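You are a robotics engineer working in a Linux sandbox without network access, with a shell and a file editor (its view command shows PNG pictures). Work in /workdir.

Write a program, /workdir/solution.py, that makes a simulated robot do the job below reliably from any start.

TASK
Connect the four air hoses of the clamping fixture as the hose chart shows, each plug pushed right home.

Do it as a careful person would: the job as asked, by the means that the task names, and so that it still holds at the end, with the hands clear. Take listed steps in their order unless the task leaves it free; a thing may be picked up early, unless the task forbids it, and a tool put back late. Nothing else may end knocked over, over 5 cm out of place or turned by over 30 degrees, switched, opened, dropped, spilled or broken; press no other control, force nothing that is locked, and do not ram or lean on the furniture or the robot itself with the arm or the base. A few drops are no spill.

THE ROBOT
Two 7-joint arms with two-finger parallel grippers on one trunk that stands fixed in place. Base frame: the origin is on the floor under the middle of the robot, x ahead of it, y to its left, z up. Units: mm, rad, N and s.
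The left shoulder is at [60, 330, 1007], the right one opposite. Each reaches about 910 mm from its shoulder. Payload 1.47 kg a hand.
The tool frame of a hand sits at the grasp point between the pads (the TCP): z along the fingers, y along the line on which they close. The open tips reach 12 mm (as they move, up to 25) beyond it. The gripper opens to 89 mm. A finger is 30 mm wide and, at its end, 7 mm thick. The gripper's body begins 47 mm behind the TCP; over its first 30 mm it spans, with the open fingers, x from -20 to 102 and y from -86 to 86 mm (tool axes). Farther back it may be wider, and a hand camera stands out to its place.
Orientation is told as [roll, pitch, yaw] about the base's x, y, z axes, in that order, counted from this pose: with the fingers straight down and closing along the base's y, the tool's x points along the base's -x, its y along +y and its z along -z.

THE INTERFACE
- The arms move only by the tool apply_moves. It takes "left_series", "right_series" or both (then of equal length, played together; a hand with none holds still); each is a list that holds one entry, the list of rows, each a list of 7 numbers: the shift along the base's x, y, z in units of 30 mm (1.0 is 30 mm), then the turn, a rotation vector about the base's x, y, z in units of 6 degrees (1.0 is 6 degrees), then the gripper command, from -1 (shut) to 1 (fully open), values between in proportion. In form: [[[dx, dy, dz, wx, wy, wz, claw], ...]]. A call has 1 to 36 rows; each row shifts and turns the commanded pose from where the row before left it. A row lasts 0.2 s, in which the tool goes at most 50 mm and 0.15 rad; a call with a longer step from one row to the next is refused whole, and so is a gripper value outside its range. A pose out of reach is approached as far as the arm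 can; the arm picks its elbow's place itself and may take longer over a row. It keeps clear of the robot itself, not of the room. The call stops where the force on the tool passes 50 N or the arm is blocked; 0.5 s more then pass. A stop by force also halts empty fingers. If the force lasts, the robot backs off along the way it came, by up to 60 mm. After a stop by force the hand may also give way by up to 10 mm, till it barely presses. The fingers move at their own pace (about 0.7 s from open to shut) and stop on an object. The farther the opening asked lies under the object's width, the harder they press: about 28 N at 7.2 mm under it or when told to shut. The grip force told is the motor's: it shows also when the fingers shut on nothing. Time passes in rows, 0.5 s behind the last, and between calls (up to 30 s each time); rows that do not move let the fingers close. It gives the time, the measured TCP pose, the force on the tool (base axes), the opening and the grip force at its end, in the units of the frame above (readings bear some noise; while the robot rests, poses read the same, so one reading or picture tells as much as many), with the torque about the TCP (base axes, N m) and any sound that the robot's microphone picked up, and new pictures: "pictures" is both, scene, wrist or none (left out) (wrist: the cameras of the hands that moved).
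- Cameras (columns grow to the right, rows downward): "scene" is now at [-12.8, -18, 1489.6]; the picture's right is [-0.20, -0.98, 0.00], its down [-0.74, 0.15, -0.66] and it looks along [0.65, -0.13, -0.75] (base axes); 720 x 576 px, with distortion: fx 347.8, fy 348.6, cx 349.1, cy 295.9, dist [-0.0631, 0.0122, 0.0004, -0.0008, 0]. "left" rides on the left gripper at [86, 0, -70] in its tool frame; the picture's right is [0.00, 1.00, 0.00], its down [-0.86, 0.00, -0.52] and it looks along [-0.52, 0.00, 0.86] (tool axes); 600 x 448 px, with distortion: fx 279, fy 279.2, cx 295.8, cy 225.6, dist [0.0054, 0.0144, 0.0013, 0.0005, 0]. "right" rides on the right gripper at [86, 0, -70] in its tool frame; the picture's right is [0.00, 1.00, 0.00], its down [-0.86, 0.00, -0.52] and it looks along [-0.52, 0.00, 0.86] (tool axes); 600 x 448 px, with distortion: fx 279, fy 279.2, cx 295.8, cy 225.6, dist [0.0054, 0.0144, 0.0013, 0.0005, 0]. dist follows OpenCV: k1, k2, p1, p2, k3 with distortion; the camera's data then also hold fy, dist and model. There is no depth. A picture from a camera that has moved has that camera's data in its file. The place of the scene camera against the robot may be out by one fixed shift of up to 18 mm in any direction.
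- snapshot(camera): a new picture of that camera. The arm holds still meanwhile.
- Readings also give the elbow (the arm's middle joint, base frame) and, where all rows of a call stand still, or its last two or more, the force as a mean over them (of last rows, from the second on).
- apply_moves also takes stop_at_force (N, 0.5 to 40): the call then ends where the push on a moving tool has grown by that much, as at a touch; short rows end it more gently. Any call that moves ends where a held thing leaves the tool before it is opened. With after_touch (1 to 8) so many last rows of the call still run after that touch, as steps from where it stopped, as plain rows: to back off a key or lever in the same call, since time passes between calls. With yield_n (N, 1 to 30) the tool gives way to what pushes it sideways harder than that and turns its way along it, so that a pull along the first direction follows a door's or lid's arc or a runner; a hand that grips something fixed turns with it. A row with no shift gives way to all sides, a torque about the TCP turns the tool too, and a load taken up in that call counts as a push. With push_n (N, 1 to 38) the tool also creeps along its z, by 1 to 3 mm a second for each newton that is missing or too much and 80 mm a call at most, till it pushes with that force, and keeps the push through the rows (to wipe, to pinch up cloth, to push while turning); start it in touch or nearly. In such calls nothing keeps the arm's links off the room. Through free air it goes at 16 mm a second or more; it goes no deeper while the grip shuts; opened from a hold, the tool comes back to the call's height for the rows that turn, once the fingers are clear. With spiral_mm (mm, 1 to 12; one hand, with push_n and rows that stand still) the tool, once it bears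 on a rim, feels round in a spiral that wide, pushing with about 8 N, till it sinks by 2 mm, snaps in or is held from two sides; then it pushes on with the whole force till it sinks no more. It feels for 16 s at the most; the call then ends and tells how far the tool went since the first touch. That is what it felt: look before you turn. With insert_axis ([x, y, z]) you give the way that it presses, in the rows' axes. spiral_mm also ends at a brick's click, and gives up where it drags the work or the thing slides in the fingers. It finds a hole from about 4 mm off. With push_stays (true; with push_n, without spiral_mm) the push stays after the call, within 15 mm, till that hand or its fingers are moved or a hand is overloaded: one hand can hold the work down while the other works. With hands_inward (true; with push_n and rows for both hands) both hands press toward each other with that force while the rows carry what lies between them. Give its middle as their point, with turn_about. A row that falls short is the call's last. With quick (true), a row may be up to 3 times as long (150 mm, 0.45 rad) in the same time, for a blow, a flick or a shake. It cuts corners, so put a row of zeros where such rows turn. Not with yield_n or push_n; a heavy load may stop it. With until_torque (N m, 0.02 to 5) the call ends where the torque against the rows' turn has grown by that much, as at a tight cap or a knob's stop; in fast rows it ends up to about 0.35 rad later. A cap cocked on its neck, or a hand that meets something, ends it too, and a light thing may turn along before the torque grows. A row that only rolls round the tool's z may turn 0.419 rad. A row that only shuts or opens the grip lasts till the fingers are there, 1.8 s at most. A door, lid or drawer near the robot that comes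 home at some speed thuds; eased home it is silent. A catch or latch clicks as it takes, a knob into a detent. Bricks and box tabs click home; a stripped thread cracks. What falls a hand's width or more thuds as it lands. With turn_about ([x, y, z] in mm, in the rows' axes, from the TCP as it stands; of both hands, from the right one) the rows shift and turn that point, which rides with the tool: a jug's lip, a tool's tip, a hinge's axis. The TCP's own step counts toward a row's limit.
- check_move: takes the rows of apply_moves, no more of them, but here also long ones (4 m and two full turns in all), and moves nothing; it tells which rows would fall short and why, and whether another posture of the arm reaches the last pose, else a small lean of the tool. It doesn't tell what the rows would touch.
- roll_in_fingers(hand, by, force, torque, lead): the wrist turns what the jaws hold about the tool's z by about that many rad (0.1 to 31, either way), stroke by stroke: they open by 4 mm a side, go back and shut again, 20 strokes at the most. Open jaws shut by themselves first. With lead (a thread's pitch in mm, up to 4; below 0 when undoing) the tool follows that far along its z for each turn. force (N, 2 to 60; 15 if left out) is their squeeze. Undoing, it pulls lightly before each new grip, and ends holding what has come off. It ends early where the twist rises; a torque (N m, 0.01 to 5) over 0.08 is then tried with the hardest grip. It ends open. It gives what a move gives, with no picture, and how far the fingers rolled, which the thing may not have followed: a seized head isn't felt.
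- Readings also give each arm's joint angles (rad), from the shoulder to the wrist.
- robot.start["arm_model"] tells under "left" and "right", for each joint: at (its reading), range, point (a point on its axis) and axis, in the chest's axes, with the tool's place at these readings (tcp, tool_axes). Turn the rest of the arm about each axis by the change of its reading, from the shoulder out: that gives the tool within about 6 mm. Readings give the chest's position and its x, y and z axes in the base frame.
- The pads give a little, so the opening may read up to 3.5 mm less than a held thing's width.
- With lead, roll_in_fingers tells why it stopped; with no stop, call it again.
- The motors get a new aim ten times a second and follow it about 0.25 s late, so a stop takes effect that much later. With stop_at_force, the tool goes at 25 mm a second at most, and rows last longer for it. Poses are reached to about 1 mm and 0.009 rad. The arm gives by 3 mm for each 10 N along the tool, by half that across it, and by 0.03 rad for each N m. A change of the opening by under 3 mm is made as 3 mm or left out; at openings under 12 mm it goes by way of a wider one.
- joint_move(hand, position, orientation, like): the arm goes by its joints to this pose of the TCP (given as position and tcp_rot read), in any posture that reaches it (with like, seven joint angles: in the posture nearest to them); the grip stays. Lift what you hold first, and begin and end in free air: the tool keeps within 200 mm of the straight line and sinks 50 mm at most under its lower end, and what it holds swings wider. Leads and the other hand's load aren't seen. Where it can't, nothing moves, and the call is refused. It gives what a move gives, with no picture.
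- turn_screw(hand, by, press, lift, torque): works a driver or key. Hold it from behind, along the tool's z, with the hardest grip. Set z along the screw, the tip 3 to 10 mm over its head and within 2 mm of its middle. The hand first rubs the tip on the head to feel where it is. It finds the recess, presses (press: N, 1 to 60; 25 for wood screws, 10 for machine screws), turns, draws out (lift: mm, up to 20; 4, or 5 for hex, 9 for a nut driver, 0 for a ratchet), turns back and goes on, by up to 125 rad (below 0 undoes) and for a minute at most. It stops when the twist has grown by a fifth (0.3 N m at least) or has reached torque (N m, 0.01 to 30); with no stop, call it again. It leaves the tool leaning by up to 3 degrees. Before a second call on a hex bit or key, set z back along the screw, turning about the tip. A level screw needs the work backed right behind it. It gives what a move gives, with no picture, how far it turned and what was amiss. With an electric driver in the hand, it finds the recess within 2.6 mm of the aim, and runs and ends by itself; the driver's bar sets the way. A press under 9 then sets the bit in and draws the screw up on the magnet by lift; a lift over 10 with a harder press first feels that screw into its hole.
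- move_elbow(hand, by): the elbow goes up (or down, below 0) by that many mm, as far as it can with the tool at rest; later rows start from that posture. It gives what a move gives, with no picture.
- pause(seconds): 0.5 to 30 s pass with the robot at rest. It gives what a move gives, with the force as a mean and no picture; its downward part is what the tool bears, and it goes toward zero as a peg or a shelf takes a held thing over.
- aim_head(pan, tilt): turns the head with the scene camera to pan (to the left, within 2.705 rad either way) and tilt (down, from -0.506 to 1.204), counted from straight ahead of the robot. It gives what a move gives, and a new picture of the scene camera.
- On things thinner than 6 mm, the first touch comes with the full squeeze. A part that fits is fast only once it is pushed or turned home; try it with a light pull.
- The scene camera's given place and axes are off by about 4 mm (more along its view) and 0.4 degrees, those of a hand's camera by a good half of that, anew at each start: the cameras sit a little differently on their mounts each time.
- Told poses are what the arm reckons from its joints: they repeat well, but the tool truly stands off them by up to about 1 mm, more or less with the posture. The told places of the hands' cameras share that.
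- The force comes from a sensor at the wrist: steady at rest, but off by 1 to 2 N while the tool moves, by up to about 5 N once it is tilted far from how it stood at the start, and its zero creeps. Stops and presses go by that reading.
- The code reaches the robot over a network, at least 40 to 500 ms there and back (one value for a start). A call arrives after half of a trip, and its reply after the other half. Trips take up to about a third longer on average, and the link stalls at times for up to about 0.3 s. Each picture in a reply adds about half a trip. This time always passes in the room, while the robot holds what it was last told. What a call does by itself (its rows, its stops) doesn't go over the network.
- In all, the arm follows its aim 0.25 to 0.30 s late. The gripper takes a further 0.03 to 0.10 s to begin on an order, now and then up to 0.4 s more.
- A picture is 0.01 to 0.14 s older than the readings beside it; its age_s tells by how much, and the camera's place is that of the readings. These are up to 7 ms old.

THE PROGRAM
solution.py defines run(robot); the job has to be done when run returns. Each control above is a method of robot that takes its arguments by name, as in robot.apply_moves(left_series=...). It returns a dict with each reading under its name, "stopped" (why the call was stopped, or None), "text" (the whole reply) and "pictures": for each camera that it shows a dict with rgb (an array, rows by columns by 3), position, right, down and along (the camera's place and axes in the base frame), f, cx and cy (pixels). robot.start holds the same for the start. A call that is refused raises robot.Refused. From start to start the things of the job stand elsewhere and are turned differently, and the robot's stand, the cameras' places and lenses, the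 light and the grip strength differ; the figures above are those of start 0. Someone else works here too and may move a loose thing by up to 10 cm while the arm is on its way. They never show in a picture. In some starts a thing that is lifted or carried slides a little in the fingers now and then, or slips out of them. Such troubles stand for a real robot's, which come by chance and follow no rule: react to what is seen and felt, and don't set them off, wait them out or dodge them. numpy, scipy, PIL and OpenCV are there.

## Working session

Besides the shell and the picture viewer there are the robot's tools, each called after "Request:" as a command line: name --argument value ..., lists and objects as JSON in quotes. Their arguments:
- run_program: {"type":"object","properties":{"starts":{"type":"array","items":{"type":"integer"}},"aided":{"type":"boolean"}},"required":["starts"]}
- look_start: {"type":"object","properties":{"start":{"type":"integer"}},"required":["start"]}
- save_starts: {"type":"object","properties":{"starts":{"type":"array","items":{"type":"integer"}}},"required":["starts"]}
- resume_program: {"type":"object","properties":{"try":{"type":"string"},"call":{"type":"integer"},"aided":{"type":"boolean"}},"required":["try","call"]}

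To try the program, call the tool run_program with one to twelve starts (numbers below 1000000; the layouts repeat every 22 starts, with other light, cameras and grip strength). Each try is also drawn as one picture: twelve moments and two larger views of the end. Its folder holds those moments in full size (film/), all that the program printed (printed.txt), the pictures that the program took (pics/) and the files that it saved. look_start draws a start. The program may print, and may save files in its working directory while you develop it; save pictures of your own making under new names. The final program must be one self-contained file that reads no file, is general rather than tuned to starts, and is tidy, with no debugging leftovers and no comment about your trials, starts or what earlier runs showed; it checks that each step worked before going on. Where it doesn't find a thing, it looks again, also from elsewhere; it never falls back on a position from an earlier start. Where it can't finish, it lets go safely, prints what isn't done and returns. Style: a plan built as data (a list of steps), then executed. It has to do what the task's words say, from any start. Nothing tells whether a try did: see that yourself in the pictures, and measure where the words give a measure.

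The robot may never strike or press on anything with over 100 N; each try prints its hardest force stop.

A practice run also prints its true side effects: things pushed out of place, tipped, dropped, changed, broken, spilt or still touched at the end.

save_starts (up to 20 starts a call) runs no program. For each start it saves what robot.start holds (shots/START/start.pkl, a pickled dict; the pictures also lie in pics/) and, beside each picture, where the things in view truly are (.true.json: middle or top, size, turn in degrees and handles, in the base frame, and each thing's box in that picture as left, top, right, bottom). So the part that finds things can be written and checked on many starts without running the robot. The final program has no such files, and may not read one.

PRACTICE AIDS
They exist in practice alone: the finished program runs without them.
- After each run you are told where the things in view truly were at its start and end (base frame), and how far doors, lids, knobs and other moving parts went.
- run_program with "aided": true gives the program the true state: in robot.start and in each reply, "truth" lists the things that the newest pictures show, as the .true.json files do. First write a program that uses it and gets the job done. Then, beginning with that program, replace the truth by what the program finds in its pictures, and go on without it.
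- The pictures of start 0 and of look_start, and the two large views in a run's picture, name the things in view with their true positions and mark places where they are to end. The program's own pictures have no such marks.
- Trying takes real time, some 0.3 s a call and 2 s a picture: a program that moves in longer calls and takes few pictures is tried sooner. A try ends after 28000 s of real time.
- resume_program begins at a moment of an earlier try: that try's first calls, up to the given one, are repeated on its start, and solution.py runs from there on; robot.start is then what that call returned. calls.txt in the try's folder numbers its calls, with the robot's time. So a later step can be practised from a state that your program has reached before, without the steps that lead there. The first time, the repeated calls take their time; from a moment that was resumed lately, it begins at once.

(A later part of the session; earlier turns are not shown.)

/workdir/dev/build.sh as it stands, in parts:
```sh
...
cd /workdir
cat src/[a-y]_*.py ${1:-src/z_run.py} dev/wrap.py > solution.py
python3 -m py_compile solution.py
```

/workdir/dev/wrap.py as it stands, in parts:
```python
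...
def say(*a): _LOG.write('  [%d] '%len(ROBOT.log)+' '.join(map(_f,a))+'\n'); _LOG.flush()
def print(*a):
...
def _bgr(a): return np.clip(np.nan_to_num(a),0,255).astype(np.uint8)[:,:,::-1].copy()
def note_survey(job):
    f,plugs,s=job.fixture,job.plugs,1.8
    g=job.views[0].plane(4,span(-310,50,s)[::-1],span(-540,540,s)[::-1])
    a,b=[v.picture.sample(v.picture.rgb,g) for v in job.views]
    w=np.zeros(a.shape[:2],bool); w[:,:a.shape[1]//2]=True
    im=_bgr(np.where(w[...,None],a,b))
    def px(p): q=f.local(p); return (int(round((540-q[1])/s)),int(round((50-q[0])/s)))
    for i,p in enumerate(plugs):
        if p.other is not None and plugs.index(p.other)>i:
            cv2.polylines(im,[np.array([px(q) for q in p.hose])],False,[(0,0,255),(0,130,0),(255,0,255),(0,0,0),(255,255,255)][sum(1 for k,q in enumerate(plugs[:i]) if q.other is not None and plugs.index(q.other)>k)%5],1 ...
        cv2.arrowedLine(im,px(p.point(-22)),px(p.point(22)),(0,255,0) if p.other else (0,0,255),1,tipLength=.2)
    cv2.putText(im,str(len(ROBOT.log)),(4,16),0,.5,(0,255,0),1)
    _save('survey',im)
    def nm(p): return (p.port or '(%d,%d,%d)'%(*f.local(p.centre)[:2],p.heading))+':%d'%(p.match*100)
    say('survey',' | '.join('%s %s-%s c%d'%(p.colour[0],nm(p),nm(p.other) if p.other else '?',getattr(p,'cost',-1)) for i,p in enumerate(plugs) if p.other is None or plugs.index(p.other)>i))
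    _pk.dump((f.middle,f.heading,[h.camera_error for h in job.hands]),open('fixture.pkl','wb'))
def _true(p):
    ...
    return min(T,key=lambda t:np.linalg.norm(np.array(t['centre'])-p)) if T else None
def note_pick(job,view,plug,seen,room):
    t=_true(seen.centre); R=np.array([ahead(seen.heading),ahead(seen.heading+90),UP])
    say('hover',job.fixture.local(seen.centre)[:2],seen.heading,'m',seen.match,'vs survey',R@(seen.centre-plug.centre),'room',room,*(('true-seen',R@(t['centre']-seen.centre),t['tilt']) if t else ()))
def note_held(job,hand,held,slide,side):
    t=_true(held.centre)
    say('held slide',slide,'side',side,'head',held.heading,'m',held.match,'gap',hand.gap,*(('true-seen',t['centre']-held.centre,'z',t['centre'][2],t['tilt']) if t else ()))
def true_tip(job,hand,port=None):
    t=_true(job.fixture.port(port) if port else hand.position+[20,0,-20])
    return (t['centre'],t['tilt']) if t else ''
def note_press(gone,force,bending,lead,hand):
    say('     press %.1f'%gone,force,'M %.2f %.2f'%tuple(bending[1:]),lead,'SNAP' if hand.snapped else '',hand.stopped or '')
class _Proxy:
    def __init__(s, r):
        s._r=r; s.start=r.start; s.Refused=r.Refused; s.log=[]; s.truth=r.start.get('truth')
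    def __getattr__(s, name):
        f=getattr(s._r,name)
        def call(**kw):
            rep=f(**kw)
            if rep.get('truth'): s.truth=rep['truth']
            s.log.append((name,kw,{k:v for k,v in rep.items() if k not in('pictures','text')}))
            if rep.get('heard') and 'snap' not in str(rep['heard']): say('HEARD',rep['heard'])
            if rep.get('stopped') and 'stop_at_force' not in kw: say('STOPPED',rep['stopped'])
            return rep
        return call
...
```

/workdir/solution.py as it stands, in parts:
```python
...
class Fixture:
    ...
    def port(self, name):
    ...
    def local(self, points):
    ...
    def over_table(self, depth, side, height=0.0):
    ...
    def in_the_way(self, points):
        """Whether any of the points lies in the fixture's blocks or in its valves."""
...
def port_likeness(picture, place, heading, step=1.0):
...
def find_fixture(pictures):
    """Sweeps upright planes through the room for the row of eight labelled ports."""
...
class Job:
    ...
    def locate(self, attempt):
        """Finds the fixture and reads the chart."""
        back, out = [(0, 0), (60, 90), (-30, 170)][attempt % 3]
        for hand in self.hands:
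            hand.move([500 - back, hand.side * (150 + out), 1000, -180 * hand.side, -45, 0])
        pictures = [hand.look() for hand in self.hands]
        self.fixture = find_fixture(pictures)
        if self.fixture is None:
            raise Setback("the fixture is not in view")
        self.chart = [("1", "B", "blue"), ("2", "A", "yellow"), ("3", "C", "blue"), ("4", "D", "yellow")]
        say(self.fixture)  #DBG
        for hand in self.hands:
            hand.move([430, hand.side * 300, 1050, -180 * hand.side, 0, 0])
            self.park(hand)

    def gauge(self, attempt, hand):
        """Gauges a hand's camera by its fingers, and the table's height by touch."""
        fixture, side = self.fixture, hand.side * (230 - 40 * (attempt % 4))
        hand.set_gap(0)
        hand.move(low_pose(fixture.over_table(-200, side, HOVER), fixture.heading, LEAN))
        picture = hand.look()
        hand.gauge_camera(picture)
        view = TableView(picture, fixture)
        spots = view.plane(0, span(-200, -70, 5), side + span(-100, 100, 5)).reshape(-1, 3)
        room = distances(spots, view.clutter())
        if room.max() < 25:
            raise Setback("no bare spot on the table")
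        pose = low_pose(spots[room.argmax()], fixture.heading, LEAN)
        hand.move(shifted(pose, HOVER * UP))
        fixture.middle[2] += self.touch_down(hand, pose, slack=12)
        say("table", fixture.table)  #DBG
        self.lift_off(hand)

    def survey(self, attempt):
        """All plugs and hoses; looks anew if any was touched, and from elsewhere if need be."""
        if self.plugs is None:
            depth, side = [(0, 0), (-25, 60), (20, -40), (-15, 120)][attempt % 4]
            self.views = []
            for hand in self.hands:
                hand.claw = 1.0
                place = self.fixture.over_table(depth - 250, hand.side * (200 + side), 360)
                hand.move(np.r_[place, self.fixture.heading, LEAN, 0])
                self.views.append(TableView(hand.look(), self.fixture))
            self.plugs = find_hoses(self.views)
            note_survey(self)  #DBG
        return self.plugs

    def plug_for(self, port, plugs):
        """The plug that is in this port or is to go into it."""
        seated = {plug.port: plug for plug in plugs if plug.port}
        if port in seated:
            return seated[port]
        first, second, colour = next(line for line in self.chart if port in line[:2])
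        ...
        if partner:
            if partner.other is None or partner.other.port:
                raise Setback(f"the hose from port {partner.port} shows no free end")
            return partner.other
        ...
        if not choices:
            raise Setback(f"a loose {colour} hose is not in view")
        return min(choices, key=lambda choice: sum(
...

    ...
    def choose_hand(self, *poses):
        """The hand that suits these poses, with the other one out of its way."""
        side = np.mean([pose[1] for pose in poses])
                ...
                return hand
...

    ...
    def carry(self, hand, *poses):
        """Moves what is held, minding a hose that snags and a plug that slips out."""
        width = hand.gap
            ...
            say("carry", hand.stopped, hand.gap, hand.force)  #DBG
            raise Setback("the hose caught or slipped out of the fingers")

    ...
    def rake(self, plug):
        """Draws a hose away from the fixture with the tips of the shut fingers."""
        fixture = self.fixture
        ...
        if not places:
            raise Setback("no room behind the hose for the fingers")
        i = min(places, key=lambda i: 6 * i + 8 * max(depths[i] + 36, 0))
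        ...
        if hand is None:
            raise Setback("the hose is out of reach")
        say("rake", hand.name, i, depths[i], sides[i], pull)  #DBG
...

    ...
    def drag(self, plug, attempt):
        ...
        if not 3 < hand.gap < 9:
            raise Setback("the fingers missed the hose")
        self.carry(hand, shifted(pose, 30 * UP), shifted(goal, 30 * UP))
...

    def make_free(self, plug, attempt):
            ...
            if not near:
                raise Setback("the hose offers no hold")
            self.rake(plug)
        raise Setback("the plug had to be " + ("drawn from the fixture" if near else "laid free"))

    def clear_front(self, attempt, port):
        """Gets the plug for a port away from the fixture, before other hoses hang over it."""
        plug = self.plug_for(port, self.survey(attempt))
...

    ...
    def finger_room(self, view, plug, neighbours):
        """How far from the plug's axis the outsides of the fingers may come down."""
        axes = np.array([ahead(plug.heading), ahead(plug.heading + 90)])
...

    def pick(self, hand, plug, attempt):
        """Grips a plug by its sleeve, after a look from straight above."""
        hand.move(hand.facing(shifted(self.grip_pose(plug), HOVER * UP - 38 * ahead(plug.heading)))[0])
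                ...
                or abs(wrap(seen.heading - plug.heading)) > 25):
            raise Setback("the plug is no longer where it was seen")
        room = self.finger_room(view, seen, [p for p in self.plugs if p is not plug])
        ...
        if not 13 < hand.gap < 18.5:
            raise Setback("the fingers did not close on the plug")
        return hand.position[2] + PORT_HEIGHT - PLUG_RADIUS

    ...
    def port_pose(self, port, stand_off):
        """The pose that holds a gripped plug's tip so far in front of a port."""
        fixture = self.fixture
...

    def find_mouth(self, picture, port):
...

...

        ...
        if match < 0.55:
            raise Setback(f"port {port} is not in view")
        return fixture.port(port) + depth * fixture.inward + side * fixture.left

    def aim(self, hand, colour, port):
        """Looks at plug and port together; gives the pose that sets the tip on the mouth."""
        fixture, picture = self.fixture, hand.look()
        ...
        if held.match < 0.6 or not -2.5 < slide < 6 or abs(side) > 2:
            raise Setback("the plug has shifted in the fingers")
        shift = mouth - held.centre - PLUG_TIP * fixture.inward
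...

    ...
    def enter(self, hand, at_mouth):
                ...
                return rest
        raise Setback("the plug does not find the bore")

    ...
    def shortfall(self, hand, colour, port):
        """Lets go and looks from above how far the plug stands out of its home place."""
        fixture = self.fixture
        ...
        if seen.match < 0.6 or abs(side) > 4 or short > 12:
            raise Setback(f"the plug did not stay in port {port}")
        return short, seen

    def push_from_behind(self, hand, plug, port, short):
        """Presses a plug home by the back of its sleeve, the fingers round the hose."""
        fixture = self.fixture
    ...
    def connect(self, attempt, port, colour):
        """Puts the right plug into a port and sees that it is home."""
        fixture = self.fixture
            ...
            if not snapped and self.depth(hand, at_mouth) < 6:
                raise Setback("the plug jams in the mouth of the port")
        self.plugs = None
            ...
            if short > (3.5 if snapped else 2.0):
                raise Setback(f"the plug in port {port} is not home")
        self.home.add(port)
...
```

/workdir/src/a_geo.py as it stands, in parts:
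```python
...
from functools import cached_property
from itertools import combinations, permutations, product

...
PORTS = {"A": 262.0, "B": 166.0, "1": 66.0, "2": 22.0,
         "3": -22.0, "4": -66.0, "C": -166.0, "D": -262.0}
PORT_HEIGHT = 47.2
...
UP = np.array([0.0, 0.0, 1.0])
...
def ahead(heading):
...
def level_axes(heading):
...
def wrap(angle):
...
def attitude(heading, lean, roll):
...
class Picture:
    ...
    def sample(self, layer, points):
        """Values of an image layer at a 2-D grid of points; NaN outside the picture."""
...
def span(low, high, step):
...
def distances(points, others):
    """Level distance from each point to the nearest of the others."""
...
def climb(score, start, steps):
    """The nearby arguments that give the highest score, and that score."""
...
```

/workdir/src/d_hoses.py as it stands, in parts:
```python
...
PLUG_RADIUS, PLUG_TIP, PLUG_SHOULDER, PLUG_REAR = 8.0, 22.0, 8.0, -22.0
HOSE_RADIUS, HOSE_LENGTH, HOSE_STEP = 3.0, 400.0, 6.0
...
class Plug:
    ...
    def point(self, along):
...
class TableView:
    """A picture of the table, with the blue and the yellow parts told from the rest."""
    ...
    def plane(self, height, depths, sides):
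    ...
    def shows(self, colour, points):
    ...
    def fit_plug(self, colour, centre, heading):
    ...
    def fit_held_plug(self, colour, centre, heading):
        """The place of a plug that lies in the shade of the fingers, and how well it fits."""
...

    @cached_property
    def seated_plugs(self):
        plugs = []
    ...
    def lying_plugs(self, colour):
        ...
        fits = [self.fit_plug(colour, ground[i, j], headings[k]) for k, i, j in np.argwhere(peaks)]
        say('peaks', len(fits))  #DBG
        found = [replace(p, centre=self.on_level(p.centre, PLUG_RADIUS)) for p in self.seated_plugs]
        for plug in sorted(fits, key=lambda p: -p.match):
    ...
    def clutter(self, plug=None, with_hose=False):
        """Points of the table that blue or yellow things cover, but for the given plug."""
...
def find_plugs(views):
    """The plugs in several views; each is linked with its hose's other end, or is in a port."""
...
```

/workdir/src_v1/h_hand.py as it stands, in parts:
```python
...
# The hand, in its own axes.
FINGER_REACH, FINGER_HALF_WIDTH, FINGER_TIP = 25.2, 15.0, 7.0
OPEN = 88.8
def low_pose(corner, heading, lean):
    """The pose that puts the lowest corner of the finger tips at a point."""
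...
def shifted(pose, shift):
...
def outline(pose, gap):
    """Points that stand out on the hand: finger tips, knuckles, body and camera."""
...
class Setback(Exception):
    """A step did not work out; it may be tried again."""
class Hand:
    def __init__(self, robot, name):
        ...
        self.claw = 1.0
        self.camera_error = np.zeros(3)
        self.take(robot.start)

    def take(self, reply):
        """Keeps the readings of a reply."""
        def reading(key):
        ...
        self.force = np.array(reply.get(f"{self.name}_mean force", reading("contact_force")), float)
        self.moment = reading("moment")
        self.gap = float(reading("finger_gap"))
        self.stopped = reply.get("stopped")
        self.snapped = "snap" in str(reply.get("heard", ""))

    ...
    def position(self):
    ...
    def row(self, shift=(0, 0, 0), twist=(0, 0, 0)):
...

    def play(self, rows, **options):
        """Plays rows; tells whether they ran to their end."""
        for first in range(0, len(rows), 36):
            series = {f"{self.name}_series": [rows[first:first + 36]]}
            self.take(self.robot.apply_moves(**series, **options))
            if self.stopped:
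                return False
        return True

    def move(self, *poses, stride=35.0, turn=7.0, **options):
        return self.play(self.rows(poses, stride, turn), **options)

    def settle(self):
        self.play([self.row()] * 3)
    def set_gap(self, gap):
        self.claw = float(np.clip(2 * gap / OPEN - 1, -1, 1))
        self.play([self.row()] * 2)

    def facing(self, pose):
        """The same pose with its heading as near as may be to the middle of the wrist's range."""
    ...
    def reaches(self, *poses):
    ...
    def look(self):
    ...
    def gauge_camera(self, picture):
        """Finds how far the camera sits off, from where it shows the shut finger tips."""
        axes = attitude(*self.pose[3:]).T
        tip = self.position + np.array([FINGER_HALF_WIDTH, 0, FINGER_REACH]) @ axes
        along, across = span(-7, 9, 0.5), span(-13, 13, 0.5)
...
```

View /workdir/tmp/a.png

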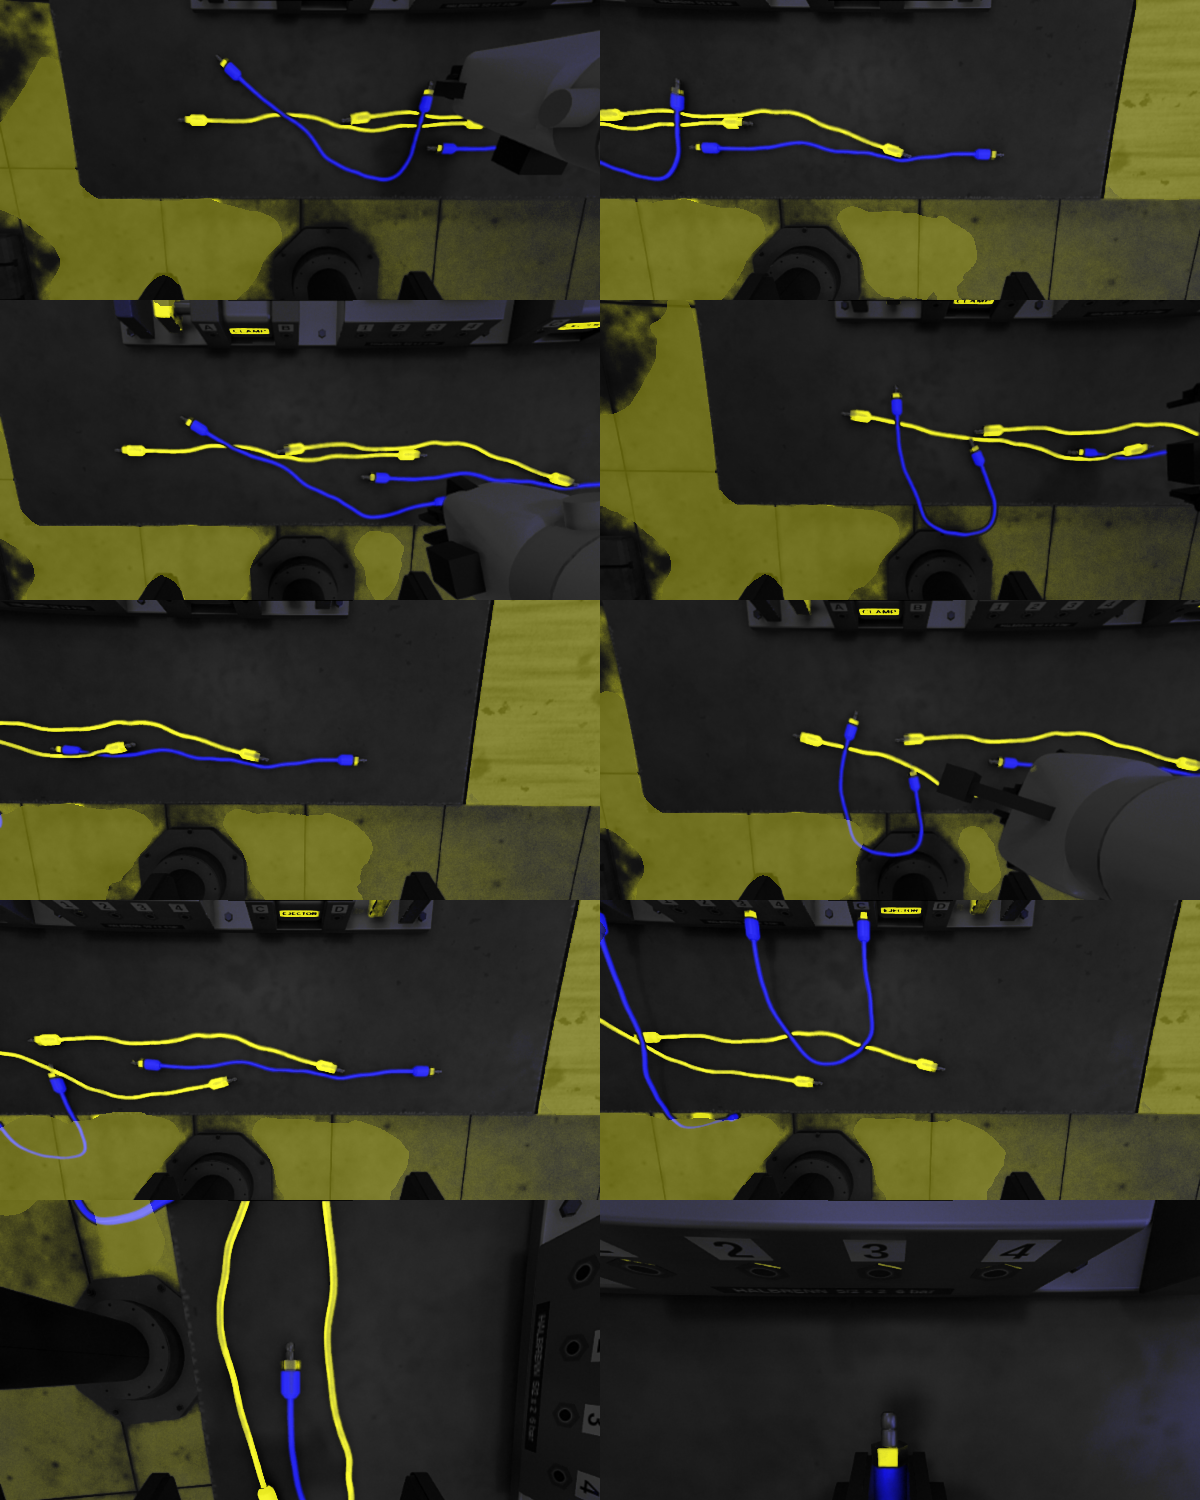

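```bash
cd /workdir && python3 - <<'E'
s=open('src/h_hand.py').read()
s=s.replace('''        self.camera_error = np.zeros(3)
        self.take(robot.start)
''','''        self.camera_error = np.zeros(3)
        self.gripped_at = None
        self.snapped = False
        self.take(robot.start)
''')
s=s.replace('''        self.moment = reading("moment")
''','')
s=s.replace('''self.snapped = "snap" in''','''self.snapped |= "snap" in''')
a=s.index('    def play(self'); b=s.index('    def settle')
s=s[:a]+'''    def play(self, rows, **options):
        return play({self: rows}, **options)

    def move(self, *poses, stride=35.0, turn=7.0, **options):
        """Moves through the poses; tells whether the hand got to the last one."""
        return self.play(self.rows(poses, stride, turn), **options)

    def go(self, pose, stride=35.0):
        go({self: pose}, stride)

'''+s[b:]
s=s.replace('''        self.play([self.row()] * 2)

''','''        self.gripped_at = self.pose if gap == 0 else None
        if not self.play([self.row()] * 2):
            self.settle()

    @property
    def holding(self):
        return self.gripped_at is not None and self.gap > 3

''')
s=s.replace("np.array([FINGER_HALF_WIDTH, 0, FINGER_REACH]) @ axes","np.array([FINGER_EDGE, 0, FINGER_REACH]) @ axes")
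s=s.replace("FINGER_REACH, FINGER_HALF_WIDTH, FINGER_TIP = 25.2, 15.0, 7.0","FINGER_REACH, FINGER_HALF_WIDTH, FINGER_EDGE, FINGER_TIP = 25.2, 15.0, 12.5, 7.0")
s+='''

def play(rows_of, **options):
    """Plays rows for one hand or for both; tells whether they ran to their end."""
    robot, count = next(iter(rows_of)).robot, max(map(len, rows_of.values()))
    for first in range(0, count, 36):
        series = {f"{hand.name}_series": [(rows + [hand.row()] * count)[first:min(first + 36, count)]]
                  for hand, rows in rows_of.items()}
        reply = robot.apply_moves(**series, **options)
        for hand in rows_of:
            hand.take(reply)
        if reply.get("stopped"):
            return False
    return True


def go(pose_of, stride=35.0):
    """Moves one hand or both through free air; a hose that slides off them doesn't end it."""
    for _ in range(3):
        if play({hand: hand.rows([pose], stride, 7.0) for hand, pose in pose_of.items()}):
            return
        reason = next(iter(pose_of)).stopped
        if "held thing" not in reason:
            break
    raise Setback(f"a move {reason}")
'''
open('src/h_hand.py','w').write(s)

s=open('src/d_hoses.py').read()
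s=s.replace('''    @cached_property
    def seated_plugs''','''    def fit_hose(self, colour, way):
        """The shift that lays a stretch of a traced hose onto what this picture shows."""
        run = way[0] - way[-1]
        shifts = np.outer(span(-10, 10, 0.5), np.cross(UP, run) / np.linalg.norm(run))
        shown = np.nan_to_num(self.shows(colour, shifts[:, None] + way)).mean(axis=1)
        shown = ndimage.uniform_filter(shown, 13, mode="constant")
        return shifts[shown.argmax()], shown.max()

    @cached_property
    def seated_plugs''')
s=s.replace("        say('peaks', len(fits))  #DBG\n","")
open('src/d_hoses.py','w').write(s)
E
cat > src/m_job.py <<'E'

# ------------------------------------------------------------------ the job

LEAN = 20.0            # of the fingers toward a plug's tip
RAKE_LEAN = 40.0
GRIP_CORNER = -25.0    # the place of the fingers' lowest corner along a plug
FINGER_ROOM = 17.5     # what the fingers need beside a plug, from its axis
HOVER = 115.0          # height of the finger tips that clears everything on the table
STAND_OFF = 50.0       # of a plug's tip from its port, for the look at both
PLUG_ENTRY = PLUG_TIP - PLUG_SHOULDER
PAST_RIM = 2.8         # a tip that gets this deep is in the bore
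RIM_FORCE, HOME_FORCE = 16.0, 37.0
BORE_SEARCH = [(0, 0), (0, 2.5), (0, -2.5), (0, 5), (2.5, 0), (-2.5, 0), (0, -5), (0, 7.5)]
VIEWPOINTS = [(-220, 200), (-250, 260), (-200, 160), (-235, 310)]


class Job:
    def __init__(self, robot):
        self.hands = [Hand(robot, "left"), Hand(robot, "right")]
        self.fixture = None
        self.chart = None
        self.plugs = None
        self.viewpoint = 0
        self.mouths = {}
        self.home = set()

    # ---- looking

    def locate(self, attempt):
        """Finds the fixture and reads the chart."""
        back, out = [(0, 0), (60, 90), (-30, 170)][attempt % 3]
        go({hand: [500 - back, hand.side * (150 + out), 1000, -180 * hand.side, -45, 0]
            for hand in self.hands})
        pictures = [hand.look() for hand in self.hands]
        self.fixture = find_fixture(pictures)
        if self.fixture is None:
            raise Setback("the fixture is not in view")
        self.chart = [("1", "B", "blue"), ("2", "A", "yellow"), ("3", "C", "blue"), ("4", "D", "yellow")]
        say(self.fixture)  #DBG
        go({hand: [430, hand.side * 300, 1050, -180 * hand.side, 0, 0] for hand in self.hands})
        self.park(*self.hands)

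    def gauge(self, attempt, hand):
        """Gauges a hand's camera by its fingers, and the table's height by touch."""
        fixture, side = self.fixture, hand.side * (230 - 40 * (attempt % 4))
        hand.set_gap(0)
        hand.go(low_pose(fixture.over_table(-200, side, HOVER), fixture.heading, LEAN))
        picture = hand.look()
        hand.gauge_camera(picture)
        view = TableView(picture, fixture)
        spots = view.plane(0, span(-200, -80, 5), side + span(-100, 100, 5)).reshape(-1, 3)
        room = distances(spots, view.clutter())
        if room.max() < 25:
            raise Setback("no bare spot on the table")
        pose = low_pose(spots[room.argmax()], fixture.heading, LEAN)
        hand.go(shifted(pose, HOVER * UP))
        height = self.touch_down(hand, pose, slack=12)
        if height is None:
            raise Setback("the fingers did not feel the table")
        fixture.middle[2] += height
        say("table", fixture.table)  #DBG
        self.lift_off(hand)

    def survey(self):
        """All plugs and hoses; looks anew if any was touched, and from elsewhere if need be."""
        if self.plugs is None:
            sightings = []
            for _ in range(3):
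                depth, side = VIEWPOINTS[self.viewpoint % len(VIEWPOINTS)]
                for hand in self.hands:
                    hand.claw = 1.0
                go({hand: np.r_[self.fixture.over_table(depth, hand.side * side, 360),
                                self.fixture.heading, LEAN, 0] for hand in self.hands})
                views = [TableView(hand.look(), self.fixture) for hand in self.hands]
                sightings.append(find_plugs(views))
                note_survey(self, views, sightings[-1])  #DBG
                if count_linked(sightings[-1]) == len(PORTS):
                    break
                self.viewpoint += 1
            self.plugs = max(reversed(sightings), key=count_linked)
        return self.plugs

    def plug_for(self, port):
        """The plug that is in this port or is to go into it."""
        plugs = self.survey()
        seated = {plug.port: plug for plug in plugs if plug.port}
        if port in seated:
            return seated[port]
        first, second, colour = next(line for line in self.chart if port in line[:2])
        partner = seated.get(second if port == first else first)
        if partner:
            if partner.other is None or partner.other.port:
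                raise Setback(f"the hose from port {partner.port} shows no free end")
            return partner.other
        lines = [line[:2] for line in self.chart
                 if line[2] == colour and not any(name in seated for name in line[:2])]
        loose = [p for p in plugs if p.colour == colour and not p.port and not p.other.port]
        count = min(len(lines), len(loose) // 2)
        choices = [{name: end for line, plug in zip(served, ends)
                    for name, end in zip(line, (plug, plug.other))}
                   for served in combinations(lines, count) for ends in permutations(loose, count)
                   if not any(plug.other in ends for plug in ends)]
        choice = min(choices, key=lambda choice: sum(
            np.sum((plug.centre - self.fixture.port(name)) ** 2) for name, plug in choice.items()))
        if port not in choice:
            raise Setback(f"a loose {colour} hose is not in view")
        return choice[port]

    # ---- moving

    def park(self, *hands):
        go({hand: [400, hand.side * 470, 1050, 0, LEAN, 0] for hand in hands})

    def choose_hand(self, *poses):
        """The hand that suits these poses, with the other one out of its way."""
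        side = np.mean([pose[1] for pose in poses])
        for hand in sorted(self.hands, key=lambda hand: -hand.side * side):
            if hand.reaches(shifted(poses[0], HOVER * UP), *poses):
                self.park(next(other for other in self.hands if other is not hand))
                return hand
        return None

    def touch_down(self, hand, pose, slack=3.5):
        """Lowers the finger tips to the table; tells how far above the pose they felt it."""
        self.plugs = None
        hand.go(shifted(pose, (18 + slack) * UP), stride=25)
        for force in (3, 6):
            if hand.move(shifted(pose, -(2 + slack) * UP), stride=2.5, stop_at_force=force):
                hand.go(shifted(pose, 0.8 * UP))
                say("touch none")  #DBG
                return None
            height = hand.position[2] - pose[2]
            say("touch", height)  #DBG
            if height < slack:
                hand.go(shifted(pose, (height + 0.8) * UP))
                return height
        raise Setback("the fingers came down on something")

    def lift_off(self, hand):
        rise = self.fixture.table + HOVER + 30 - hand.position[2]
        if rise > 1:
            hand.go(shifted(hand.pose, rise * UP), stride=20)

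    def carry(self, hand, *poses):
        """Moves what is held, minding a hose that snags and a plug that slips out."""
        width = hand.gap
        if not hand.move(*poses, stride=10, turn=5, stop_at_force=12) or hand.gap < width - 3:
            say("carry", hand.stopped, hand.gap, hand.force)  #DBG
            hand.settle()
            raise Setback("the hose caught" if hand.holding else "the hose slipped out of the fingers")

    def let_go(self):
        """Lays what is held back where it was taken, and raises both hands."""
        self.plugs = None
        for hand in self.hands:
            if hand.holding:
                depth = self.fixture.local(hand.position)[0]
                away = shifted(hand.pose, min(-100 - depth, 0) * self.fixture.inward)
                if hand.move(away, stride=5, stop_at_force=20):
                    hand.move(shifted(hand.gripped_at, 45 * UP), stride=10, turn=5, stop_at_force=12)
                    low = np.r_[hand.position[:2], hand.gripped_at[2], hand.pose[3:]]
                    hand.move(low, stride=4, stop_at_force=4)
                hand.set_gap(hand.gap + 10)
            if self.fixture:
                self.lift_off(hand)

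    # ---- making a plug free to be gripped

    def grip_pose(self, plug):
        corner = plug.point(GRIP_CORNER)
        return low_pose(np.r_[corner[:2], self.fixture.table], plug.heading, LEAN)

    def near_fixture(self, plug):
        return self.fixture.in_the_way(outline(self.grip_pose(plug), 32))

    def finger_room(self, plug):
        """How far from the plug's axis the outsides of the fingers may come down."""
        axes = level_axes(plug.heading)
        a, b, _ = axes @ (plug.view.clutter(plug) - plug.centre).T
        limits = [np.abs(b[(a > GRIP_CORNER - 4) & (a < -6) & (np.abs(b) > 8)]), [99]]
        under = (a > -6) & (a < 10) & (np.abs(b) < 15)
        if np.any(b[under] > 8) and np.any(b[under] < -8):
            return 0
        for other in self.plugs:
            if not other.port and np.linalg.norm(other.centre - plug.centre) > 13:
                along = span(PLUG_REAR, PLUG_TIP, 2)
                a, b, _ = axes @ (other.point(along) - plug.centre).T
                radius = np.where(along <= PLUG_SHOULDER, PLUG_RADIUS + 6, 5)
                limits.append((np.abs(b) - radius)[(a > GRIP_CORNER - 12) & (a < 8)])
        return np.concatenate(limits).min()

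    def lies_free(self, plug):
        return not self.near_fixture(plug) and self.finger_room(plug) >= FINGER_ROOM

    def is_ready(self, port):
        """Whether the plug for a port can be taken as it lies."""
        try:
            plug = self.plug_for(port)
        except Setback:
            return False
        return plug.port is not None or self.lies_free(plug)

    def surroundings(self, plug):
        """Points of the table that are covered by other things than this plug and its hose."""
        tips = [p.point(span(0, PLUG_TIP, 4)) for p in self.plugs if p is not plug]
        return np.vstack([plug.view.clutter(plug, with_hose=True), *tips])

    def lying_part(self, plug):
        """The points of a hose, counted from this plug, that the fingers may touch."""
        return range(4, len(plug.hose) - (25 if plug.other.port else 4))

    def find_hold(self, plug, others):
        """The nearest place where the fingers fit round the hose: its number, a pose, a gap."""
        hose, holds = plug.hose, []
        for i in self.lying_part(plug):
            run = hose[i - 2] - hose[i + 2]
            heading = (np.degrees(np.arctan2(run[1], run[0])) + 90) % 180 - 90
            pose = low_pose(hose[i] - FINGER_HALF_WIDTH * ahead(heading) - HOSE_RADIUS * UP, heading, 0)
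            gap = min(2 * (distances(hose[i - 3:i + 4], others).min() - FINGER_TIP - 1), 24)
            if (gap >= 12 and self.fixture.local(hose[i])[0] > -260
                    and not self.fixture.in_the_way(outline(pose, gap + 6))):
                holds.append((i, pose, gap))
        return min(holds, key=lambda hold: HOSE_STEP * hold[0] - 3 * hold[2], default=None)

    def find_place(self, plug, i, others):
        """The shift and turn of a hose's point that give its plug the most room."""
        fixture, hose = self.fixture, plug.hose
        end = np.vstack([plug.point(span(PLUG_REAR, PLUG_TIP, 4)), hose[:i]]) - hose[i]
        end = end[np.linalg.norm(end, axis=1) < 120]
        moves = []
        for way, far, turn in product(span(0, 330, 30), (25, 45, 70, 100), (0, -30, 30, -60, 60)):
            spot = hose[i] + far * ahead(way)
            laid = spot + Rotation.from_euler("z", turn, degrees=True).apply(end)
            depths, sides, _ = fixture.local(np.vstack([laid, spot])).T
            reach = np.linalg.norm(spot - hose[-1])
            if (-240 < depths.min() and depths.max() < -82 and np.abs(sides).max() < 490
                    and not (plug.other.port and reach > HOSE_LENGTH - HOSE_STEP * i - 45)):
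                backward = max(abs(wrap(plug.heading + turn - fixture.heading)) - 110, 0)
                slack = max(np.linalg.norm(hose[i] - hose[-1]) - reach, 0)
                room = min(distances(laid, others).min(), 35)
                moves.append((room - far / 12 - slack / 12 - abs(turn) / 6 - backward, way, far, turn))
        if not moves:
            raise Setback("no room to lay the plug down")
        _, way, far, turn = max(moves)
        return np.r_[far * ahead(way), turn, 0, 0]

    def drag(self, plug, hold, others):
        """Takes a plug by its hose and lays it where it has room."""
        i, pose, gap = hold
        change = self.find_place(plug, i, others)
        hand = self.choose_hand(pose, pose + change)
        if hand is None:
            raise Setback("the hose is out of reach")
        hand.go(shifted(pose, HOVER * UP - 35 * ahead(pose[3])))
        shift, match = TableView(hand.look(), self.fixture).fit_hose(plug.colour, plug.hose[i - 3:i + 4])
        say("drag", hand.name, i, gap, self.fixture.local(plug.hose[i]), change, shift, match)  #DBG
        if match < 0.55:
            raise Setback("the hose is no longer where it was seen")
        pose = shifted(pose, shift)
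        hand.set_gap(gap)
        hand.go(shifted(pose, HOVER * UP))
        self.touch_down(hand, pose)
        hand.set_gap(0)
        if not hand.holding:
            raise Setback("the fingers missed the hose")
        self.carry(hand, shifted(pose, 35 * UP), shifted(pose + change, 35 * UP))
        hand.move(shifted(pose + change, 3 * UP), stride=4, stop_at_force=4)
        hand.set_gap(18)
        self.lift_off(hand)

    def rake(self, plug):
        """Draws a hose away from the fixture with the tips of the shut fingers."""
        fixture = self.fixture
        depths, sides, _ = fixture.local(plug.hose).T
        taken = [PORTS[p.port] for p in self.plugs if p.port]
        places = [i for i in self.lying_part(plug) if depths[i - 2:i + 3].max() < -28
                  and all(abs(sides[i] - side) > 40 for side in taken)]
        if not places:
            raise Setback("no room behind the hose for the fingers")
        i = min(places, key=lambda i: HOSE_STEP * i + 10 * max(depths[i - 2:i + 3].max() + 38, 0))
        depth = min(depths[i - 2:i + 3].max() + 12, -26)
        start = low_pose(fixture.over_table(depth, sides[i]), fixture.heading, RAKE_LEAN)
        pull = np.clip(fixture.local(plug.centre)[0] + 125, 50, 110)
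        hand = self.choose_hand(start)
        if hand is None:
            raise Setback("the hose is out of reach")
        say("rake", hand.name, i, depths[i], sides[i], pull)  #DBG
        hand.set_gap(0)
        hand.go(shifted(start, HOVER * UP))
        self.touch_down(hand, start, slack=8)
        hand.move(shifted(hand.pose, -pull * fixture.inward), stride=5, stop_at_force=12)
        hand.move(shifted(hand.pose, 8 * fixture.inward + 15 * UP), stride=6, stop_at_force=12)
        self.lift_off(hand)

    def make_free(self, plug):
        """Moves a plug that can't be gripped as it lies; the step then starts anew."""
        others, near = self.surroundings(plug), self.near_fixture(plug)
        hold = self.find_hold(plug, others)
        if near and (hold is None or hold[0] > 14):
            self.rake(plug)
        elif hold:
            self.drag(plug, hold, others)
        else:
            raise Setback("the hose offers no hold")
        raise Setback("the plug had to be " + ("drawn from the fixture" if near else "laid free"))

    def clear_front(self, attempt, port):
        """Gets the plug for a port away from the fixture, before other hoses hang over it."""
        plug = self.plug_for(port)
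        if not plug.port and self.near_fixture(plug):
            self.make_free(plug)

    def pick(self, hand, plug):
        """Grips a plug by its sleeve, after a look from straight above."""
        hand.go(hand.facing(shifted(self.grip_pose(plug), HOVER * UP - 38 * ahead(plug.heading)))[0])
        seen = TableView(hand.look(), self.fixture).fit_plug(plug.colour, plug.centre, plug.heading)
        note_pick(self, plug, seen, self.finger_room(seen))  #DBG
        if (seen.match < 0.65 or np.linalg.norm(seen.centre - plug.centre) > 13
                or abs(wrap(seen.heading - plug.heading)) > 25):
            raise Setback("the plug is no longer where it was seen")
        if not self.lies_free(seen):
            self.make_free(plug)
        pose = hand.facing(self.grip_pose(seen))[0]
        hand.set_gap(np.clip(2 * (self.finger_room(seen) - FINGER_TIP - 1), 20, 28))
        hand.go(shifted(pose, HOVER * UP))
        self.touch_down(hand, pose)
        hand.set_gap(0)
        say("grip", hand.gap)  #DBG
        if not 13 < hand.gap < 18.5:
            raise Setback("the fingers did not close on the plug")

    # ---- plugging in

    def port_pose(self, port, stand_off):
        """The pose that holds a gripped plug's tip so far in front of a port."""
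        fixture = self.fixture
        corner = (fixture.port(port) - (stand_off + PLUG_TIP - GRIP_CORNER) * fixture.inward
                  - PLUG_RADIUS * UP)
        return low_pose(corner, fixture.heading, LEAN)

    def find_mouth(self, picture, port):
        fixture = self.fixture

        def score(x):
            place = fixture.port(port) + x[0] * fixture.inward + x[1] * fixture.left
            return port_likeness(picture, place, fixture.heading, 0.5)

        guess = max(product(span(-8, 8, 1), span(-8, 8, 2)), key=score)
        (depth, side), match = climb(score, guess, [1, 1])
        say("mouth", port, depth, side, match)  #DBG
        if match < 0.55:
            raise Setback(f"port {port} is not in view")
        return fixture.port(port) + depth * fixture.inward + side * fixture.left

    def aim(self, hand, colour, port):
        """Looks at plug and port together; gives the pose that sets the tip on the mouth."""
        fixture, picture = self.fixture, hand.look()
        self.mouths[port] = self.find_mouth(picture, port)
        corner = hand.position - low_pose(np.zeros(3), *hand.pose[3:5])[:3]
        expected = corner - GRIP_CORNER * fixture.inward + PLUG_RADIUS * UP
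        held, match = TableView(picture, fixture).fit_held_plug(colour, expected, fixture.heading)
        slide, side, _ = fixture.axes @ (held - expected)
        note_held(self, hand, held, match, slide, side)  #DBG
        if match < 0.6 or not -7 < slide < 9 or abs(side) > 3:
            raise Setback("the plug has shifted in the fingers")
        shift = self.mouths[port] - held - PLUG_TIP * fixture.inward
        return shifted(hand.pose, [shift[0], shift[1], 0])

    def press(self, hand, unloaded, depth, deepest):
        """Pushes till the plug snaps home, and steers against the arm's giving way."""
        axes, start, held = self.fixture.axes, hand.position, attitude(*hand.pose[3:])
        lead, steer, twist, twisted = np.zeros((4, 3))
        for _ in range(40):
            step = 2 * (lead / lead[0] if lead[0] > 3 else np.array([1.0, 0, 0])) + steer
            before = hand.position
            hand.play([hand.row(step @ axes / 2, twist / 2)] * 2 + [hand.row()] * 2)
            lead, twisted = lead + step - axes @ (hand.position - before), twisted + twist
            force = axes @ (hand.force - unloaded)
            steer = np.clip(force * [0, 0.5, 0.5], -3, 3)
            twist = Rotation.from_matrix(held @ attitude(*hand.pose[3:]).T).as_rotvec(degrees=True)
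            reached = depth + (hand.position - start) @ axes[0]
            note_press(self, reached, force, lead, hand)  #DBG
            if (hand.snapped or hand.stopped or reached > deepest
                    or -force[0] > (HOME_FORCE if reached > PAST_RIM else RIM_FORCE)):
                break
        if not hand.stopped:
            hand.play([hand.row(-lead @ axes / 4, -twisted / 4)] * 4)
        return reached

    def insert(self, hand, at_mouth):
        """Feels for the bore, round the aim if the tip meets the rim, and pushes the plug in."""
        inward, left = self.fixture.inward, self.fixture.left

        def depth():
            return (hand.position - at_mouth[:3]) @ inward

        for side, rise in BORE_SEARCH:
            line = shifted(at_mouth, side * left + rise * UP)
            hand.move(shifted(hand.pose, -max(depth() + 5, 0) * inward), shifted(line, -5 * inward), stride=8)
            hand.go(shifted(line, -4 * inward))
            hand.settle()
            if hand.gap < 13:
                raise Setback("the plug slipped out of the fingers")
            unloaded = hand.force
            hand.move(shifted(line, PLUG_ENTRY * inward), stride=1.2, stop_at_force=8)
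            say("enter", side, rise, depth(), hand.force - unloaded, true_tip(self, hand))  #DBG
            reached = depth() if hand.snapped else self.press(hand, unloaded, depth(), PLUG_ENTRY + 5)
            if hand.snapped or reached > 6.5:
                return
            if reached > PAST_RIM:
                raise Setback("the plug jams in the mouth of the port")
        raise Setback("the plug does not find the bore")

    def shortfall(self, hand, colour, port):
        """Lets go and looks from above how far the plug stands out of its home place."""
        fixture = self.fixture
        hand.set_gap(28)
        self.lift_off(hand)
        hand.go(shifted(self.port_pose(port, 30), 70 * UP))
        home = self.mouths.get(port, fixture.port(port)) - PLUG_SHOULDER * fixture.inward
        seen = TableView(hand.look(), fixture).fit_plug(colour, home, fixture.heading)
        short, side, _ = fixture.axes @ (home - seen.centre)
        say("short", short, side, seen.match, true_tip(self, hand, port))  #DBG
        if seen.match < 0.6 or abs(side) > 4 or short > 12:
            raise Setback(f"the plug did not stay in port {port}")
        return short, seen

    def push_from_behind(self, hand, plug, short):
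        """Presses a plug home by the back of its sleeve, the fingers round the hose."""
        pose = low_pose(plug.point(PLUG_REAR - 34) - 18 * UP, self.fixture.heading, 12)
        hand.set_gap(26)
        hand.go(shifted(pose, 60 * UP))
        if not any(hand.move(pose, stride=5, stop_at_force=10) for _ in range(2)):
            raise Setback("the fingers don't get behind the plug")
        hand.set_gap(7)
        hand.settle()
        self.press(hand, hand.force, PAST_RIM + 1, PAST_RIM + short + 13)

    def connect(self, attempt, port):
        """Puts the right plug into a port and sees that it is home."""
        plug = self.plug_for(port)
        if plug.port and port in self.home:
            return
        self.home.discard(port)
        deepest = self.port_pose(port, -PLUG_ENTRY - 25)
        if plug.port:
            hand = self.choose_hand(deepest)
            if hand is None:
                raise Setback(f"port {port} is out of reach")
            hand.snapped = False
        else:
            hand = self.lies_free(plug) and self.choose_hand(self.grip_pose(plug), deepest)
            if not hand:
                self.make_free(plug)
            self.pick(hand, plug)
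            ready = self.port_pose(port, STAND_OFF)
            ready[2] = hand.position[2] + PORT_HEIGHT - PLUG_RADIUS
            self.carry(hand, shifted(hand.pose, 65 * UP), shifted(ready, 26 * UP), ready)
            hand.snapped = False
            self.insert(hand, self.aim(hand, plug.colour, port))
        self.plugs = None
        short, seen = self.shortfall(hand, plug.colour, port)
        if short > (3.0 if hand.snapped else 1.0):
            self.push_from_behind(hand, seen, short)
            short, seen = self.shortfall(hand, plug.colour, port)
            if short > (3.0 if hand.snapped else 2.0):
                raise Setback(f"the plug in port {port} is not home")
        self.home.add(port)

    def unfinished(self):
        """The lines of the chart that the fixture doesn't show."""
        seated = {plug.port: plug for plug in self.survey() if plug.port in self.home}

        def done(first, second, colour):
            return all(name in seated and seated[name].colour == colour
                       and (seated[name].other is None or seated[name].other.port == partner)
                       for name, partner in ((first, second), (second, first)))

        return [line for line in self.chart if not done(*line)]
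E
cat >> src/d_hoses.py <<'E'


def count_linked(plugs):
    return sum(plug.other is not None for plug in plugs)
E
cat > src/z_run.py <<'E'


# ------------------------------------------------------------------ the plan

@dataclass(eq=False)
class Step:
    title: str
    action: Callable
    arguments: tuple = ()
    ready: Callable = None
    attempts: int = 4


def preparation(job):
    return [Step("find the fixture and read the chart", job.locate),
            *(Step(f"gauge the {hand.name} hand", job.gauge, (hand,)) for hand in job.hands)]


def plan(job):
    """Stages of steps: the valve ends, out of the crowded middle, go first; short loops before long."""
    valves = sorted(job.chart, key=lambda line: -abs(PORTS[line[0]]))
    loops = sorted(job.chart, key=lambda line: abs(PORTS[line[0]] - PORTS[line[1]]))

    def plug_in(port, colour):
        return Step(f"{colour} plug into port {port}", job.connect, (port,), job.is_ready, 8)

    return [[Step(f"make room for plug {port}", job.clear_front, (port,)) for port, _, _ in valves],
            [plug_in(port, colour) for port, _, colour in valves],
            [plug_in(port, colour) for _, port, colour in loops]]


def carry_out(job, robot, steps):
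    """Runs the steps, those first that are ready; tells whether all of them worked."""
    failures = {step: 0 for step in steps}
    complete = True
    while failures:
        step = next(iter(failures))
        try:
            if step.ready:
                step = min(failures, key=lambda s: failures[s] // 2 + 2 * (not s.ready(*s.arguments)))
            step.action(failures[step], *step.arguments)
            print(f"{step.title}: done")
            del failures[step]
        except (Setback, robot.Refused) as setback:
            print(f"{step.title}: {setback}")
            job.let_go()
            failures[step] += 1
            if failures[step] == step.attempts:
                complete = False
                del failures[step]
    return complete


def run(robot):
    job = Job(robot)
    if not all(carry_out(job, robot, [step]) for step in preparation(job)):
        print("Not done: no hose is connected.")
        return
    for _ in range(1):
        for stage in plan(job):
            carry_out(job, robot, stage)
        unfinished = job.unfinished()
        if not unfinished:
            break
    job.park(*job.hands)
    for first, second, colour in unfinished:
        print(f"Not done: the {colour} hose from {first} to {second}.")
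E
sed -i 's/^from itertools import combinations, permutations, product/&\nfrom typing import Callable/' src/a_geo.py
python3 - <<'E'
s=open('dev/wrap.py').read()
s=s.replace('''def note_survey(job):
    f,plugs,s=job.fixture,job.plugs,1.8
    g=job.views[0].plane(4,span(-310,50,s)[::-1],span(-540,540,s)[::-1])
    a,b=[v.picture.sample(v.picture.rgb,g) for v in job.views]''','''def note_survey(job,views,plugs):
    f,s=job.fixture,1.8
    g=views[0].plane(4,span(-310,50,s)[::-1],span(-540,540,s)[::-1])
    a,b=[v.picture.sample(v.picture.rgb,g) for v in views]''')
s=s.replace("def note_pick(job,view,plug,seen,room):","def note_pick(job,plug,seen,room):")
a=s.index('def note_held'); b=s.index('def true_tip')
s=s[:a]+'''def note_held(job,hand,held,match,slide,side):
    t=_true(held)
    say('held',hand.name,'slide',slide,'side',side,'m',match,'gap',hand.gap,*(('true-seen',t['centre']-held,'z',t['centre'][2],t['tilt']) if t else ()))
'''+s[b:]
a=s.index('def note_press'); b=s.index('class _Proxy')
s=s[:a]+'''def note_press(job,reached,force,lead,hand):
    say('     press %.1f'%reached,force,lead,true_tip(job,hand),'SNAP' if hand.snapped else '',hand.stopped or '')
'''+s[b:]
open('dev/wrap.py','w').write(s)
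E
dev/build.sh && python3 -m pyflakes solution.py 2>&1 | head
```

```text
python3.13: No module named pyflakes
```

Request:
run_program --starts '[0,17]' --aided true

```text
start 0: the program ran to its end; ended at 790 s after 463 calls; force stops 0; side effects: none; picture: runs/023_start0/film.png
truly, at the start (base frame, mm): blue air hose middle [601.0, -53.0, 743.0]; blue hose plug middle [595.0, 167.0, 748.0], turned -178.0 degrees; blue hose plug middle [607.0, -273.0, 748.0], turned 1.0 degrees; yellow air hose middle [536.0, 71.0, 743.0]; yellow hose plug middle [538.0, 291.0, 748.0], turned -1.0 degrees; yellow hose plug middle [533.0, -149.0, 748.0], turned 180.0 degrees; blue air hose middle [492.0, -313.0, 743.0]; blue hose plug middle [497.0, -93.0, 748.0], turned 179.0 degrees; blue hose plug middle [488.0, -533.0, 748.0], turned -1.0 degrees; yellow air hose middle [553.0, -184.0, 743.0]; yellow hose plug middle [591.0, 32.0, 748.0], turned -10.0 degrees; yellow hose plug middle [515.0, -401.0, 748.0], turned 171.0 degrees
truly, at the end (base frame, mm): blue air hose middle [561.0, -12.0, 767.0]; blue hose plug middle [675.0, 45.0, 787.0], turned -87.0 degrees; blue hose plug middle [675.0, -54.0, 787.0], turned 103.0 degrees; yellow air hose middle [573.0, 16.0, 775.0]; yellow hose plug middle [675.0, 142.0, 787.0], turned -93.0 degrees; yellow hose plug middle [675.0, -98.0, 787.0], turned -92.0 degrees; blue air hose middle [565.0, -220.0, 764.0]; blue hose plug middle [675.0, -142.0, 787.0], turned -82.0 degrees; blue hose plug middle [675.0, -285.0, 787.0], turned -90.0 degrees; yellow air hose middle [521.0, -253.0, 760.0]; yellow hose plug middle [429.0, -58.0, 748.0], turned -160.0 degrees; yellow hose plug middle [675.0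, -382.0, 787.0], turned -95.0 degrees
yellow plug into port 4: the plug had to be laid free
yellow plug into port 4: the plug had to be laid free
yellow plug into port 4: the plug had to be laid free
yellow plug into port 4: the plug had to be laid free
yellow plug into port 4: the plug had to be laid free
yellow plug into port 4: the plug had to be laid free
yellow plug into port 4: the plug had to be laid free
yellow plug into port 4: a loose yellow hose is not in view
yellow plug into port D: the plug had to be drawn from the fixture
yellow plug into port D: the plug had to be drawn from the fixture
yellow plug into port D: the plug had to be laid free
Not done: the blue hose from 3 to C.
Not done: the yellow hose from 4 to D.

start 17: the program ran to its end; ended at 1378 s after 813 calls; force stops 0; side effects: none; picture: runs/023_start17/film.png
truly, at the start (base frame, mm): blue air hose middle [609.0, 93.0, 743.0]; blue hose plug middle [609.0, 313.0, 748.0], turned -180.0 degrees; blue hose plug middle [610.0, -127.0, 748.0], turned 0.0 degrees; yellow air hose middle [494.0, -12.0, 743.0]; yellow hose plug middle [478.0, 207.0, 748.0], turned 4.0 degrees; yellow hose plug middle [509.0, -232.0, 748.0], turned -175.0 degrees; blue air hose middle [526.0, -318.0, 743.0]; blue hose plug middle [551.0, -99.0, 748.0], turned 174.0 degrees; blue hose plug middle [502.0, -537.0, 748.0], turned -6.0 degrees; yellow air hose middle [647.0, -283.0, 743.0]; yellow hose plug middle [639.0, -63.0, 748.0], turned 2.0 degrees; yellow hose plug middle [655.0, -503.0, 748.0], turned -177.0 degrees
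truly, at the end (base frame, mm): blue air hose middle [565.0, 26.0, 767.0]; blue hose plug middle [674.0, 95.0, 787.0], turned -89.0 degrees; blue hose plug middle [675.0, -4.0, 787.0], turned 91.0 degrees; yellow air hose middle [476.0, -29.0, 727.0]; yellow hose plug middle [379.0, -25.0, 569.0], turned 30.0 degrees; yellow hose plug middle [671.0, -47.0, 786.0], turned -158.0 degrees; blue air hose middle [564.0, -171.0, 765.0]; blue hose plug middle [675.0, -92.0, 787.0], turned -88.0 degrees; blue hose plug middle [674.0, -235.0, 787.0], turned -89.0 degrees; yellow air hose middle [568.0, -240.0, 764.0]; yellow hose plug middle [674.0, -136.0, 787.0], turned -84.0 degrees; yellow hose plug middle [675.0, -332.0, 787.0], turned -85.0 degrees
gauge the left hand: the left camera does not show its fingers
make room for plug 1: the fingers came down on something
make room for plug 4: the plug had to be drawn from the fixture
yellow plug into port 2: the plug in port 2 is not home
yellow plug into port 2: the plug in port 2 is not home
yellow plug into port 2: the plug in port 2 is not home
yellow plug into port 2: the plug in port 2 is not home
blue plug into port 1: the plug had to be laid free
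yellow plug into port 4: the plug had to be laid free
yellow plug into port 2: the plug in port 2 is not home
yellow plug into port 2: the plug in port 2 is not home
yellow plug into port 2: the plug in port 2 is not home
yellow plug into port 2: the plug in port 2 is not home
blue plug into port B: the hose slipped out of the fingers
yellow plug into port D: the plug had to be drawn from the fixture
yellow plug into port A: the hose from port 2 shows no free end
yellow plug into port A: the hose from port 2 shows no free end
yellow plug into port A: the hose from port 2 shows no free end
yellow plug into port A: the hose from port 2 shows no free end
yellow plug into port A: the hose from port 2 shows no free end
yellow plug into port A: the hose from port 2 shows no free end
yellow plug into port A: the hose from port 2 shows no free end
yellow plug into port A: the hose from port 2 shows no free end
Not done: the yellow hose from 2 to A.
```

```bash
cd /workdir; ls runs | tail -3
```

```text
022_start0
023_start0
023_start17
```

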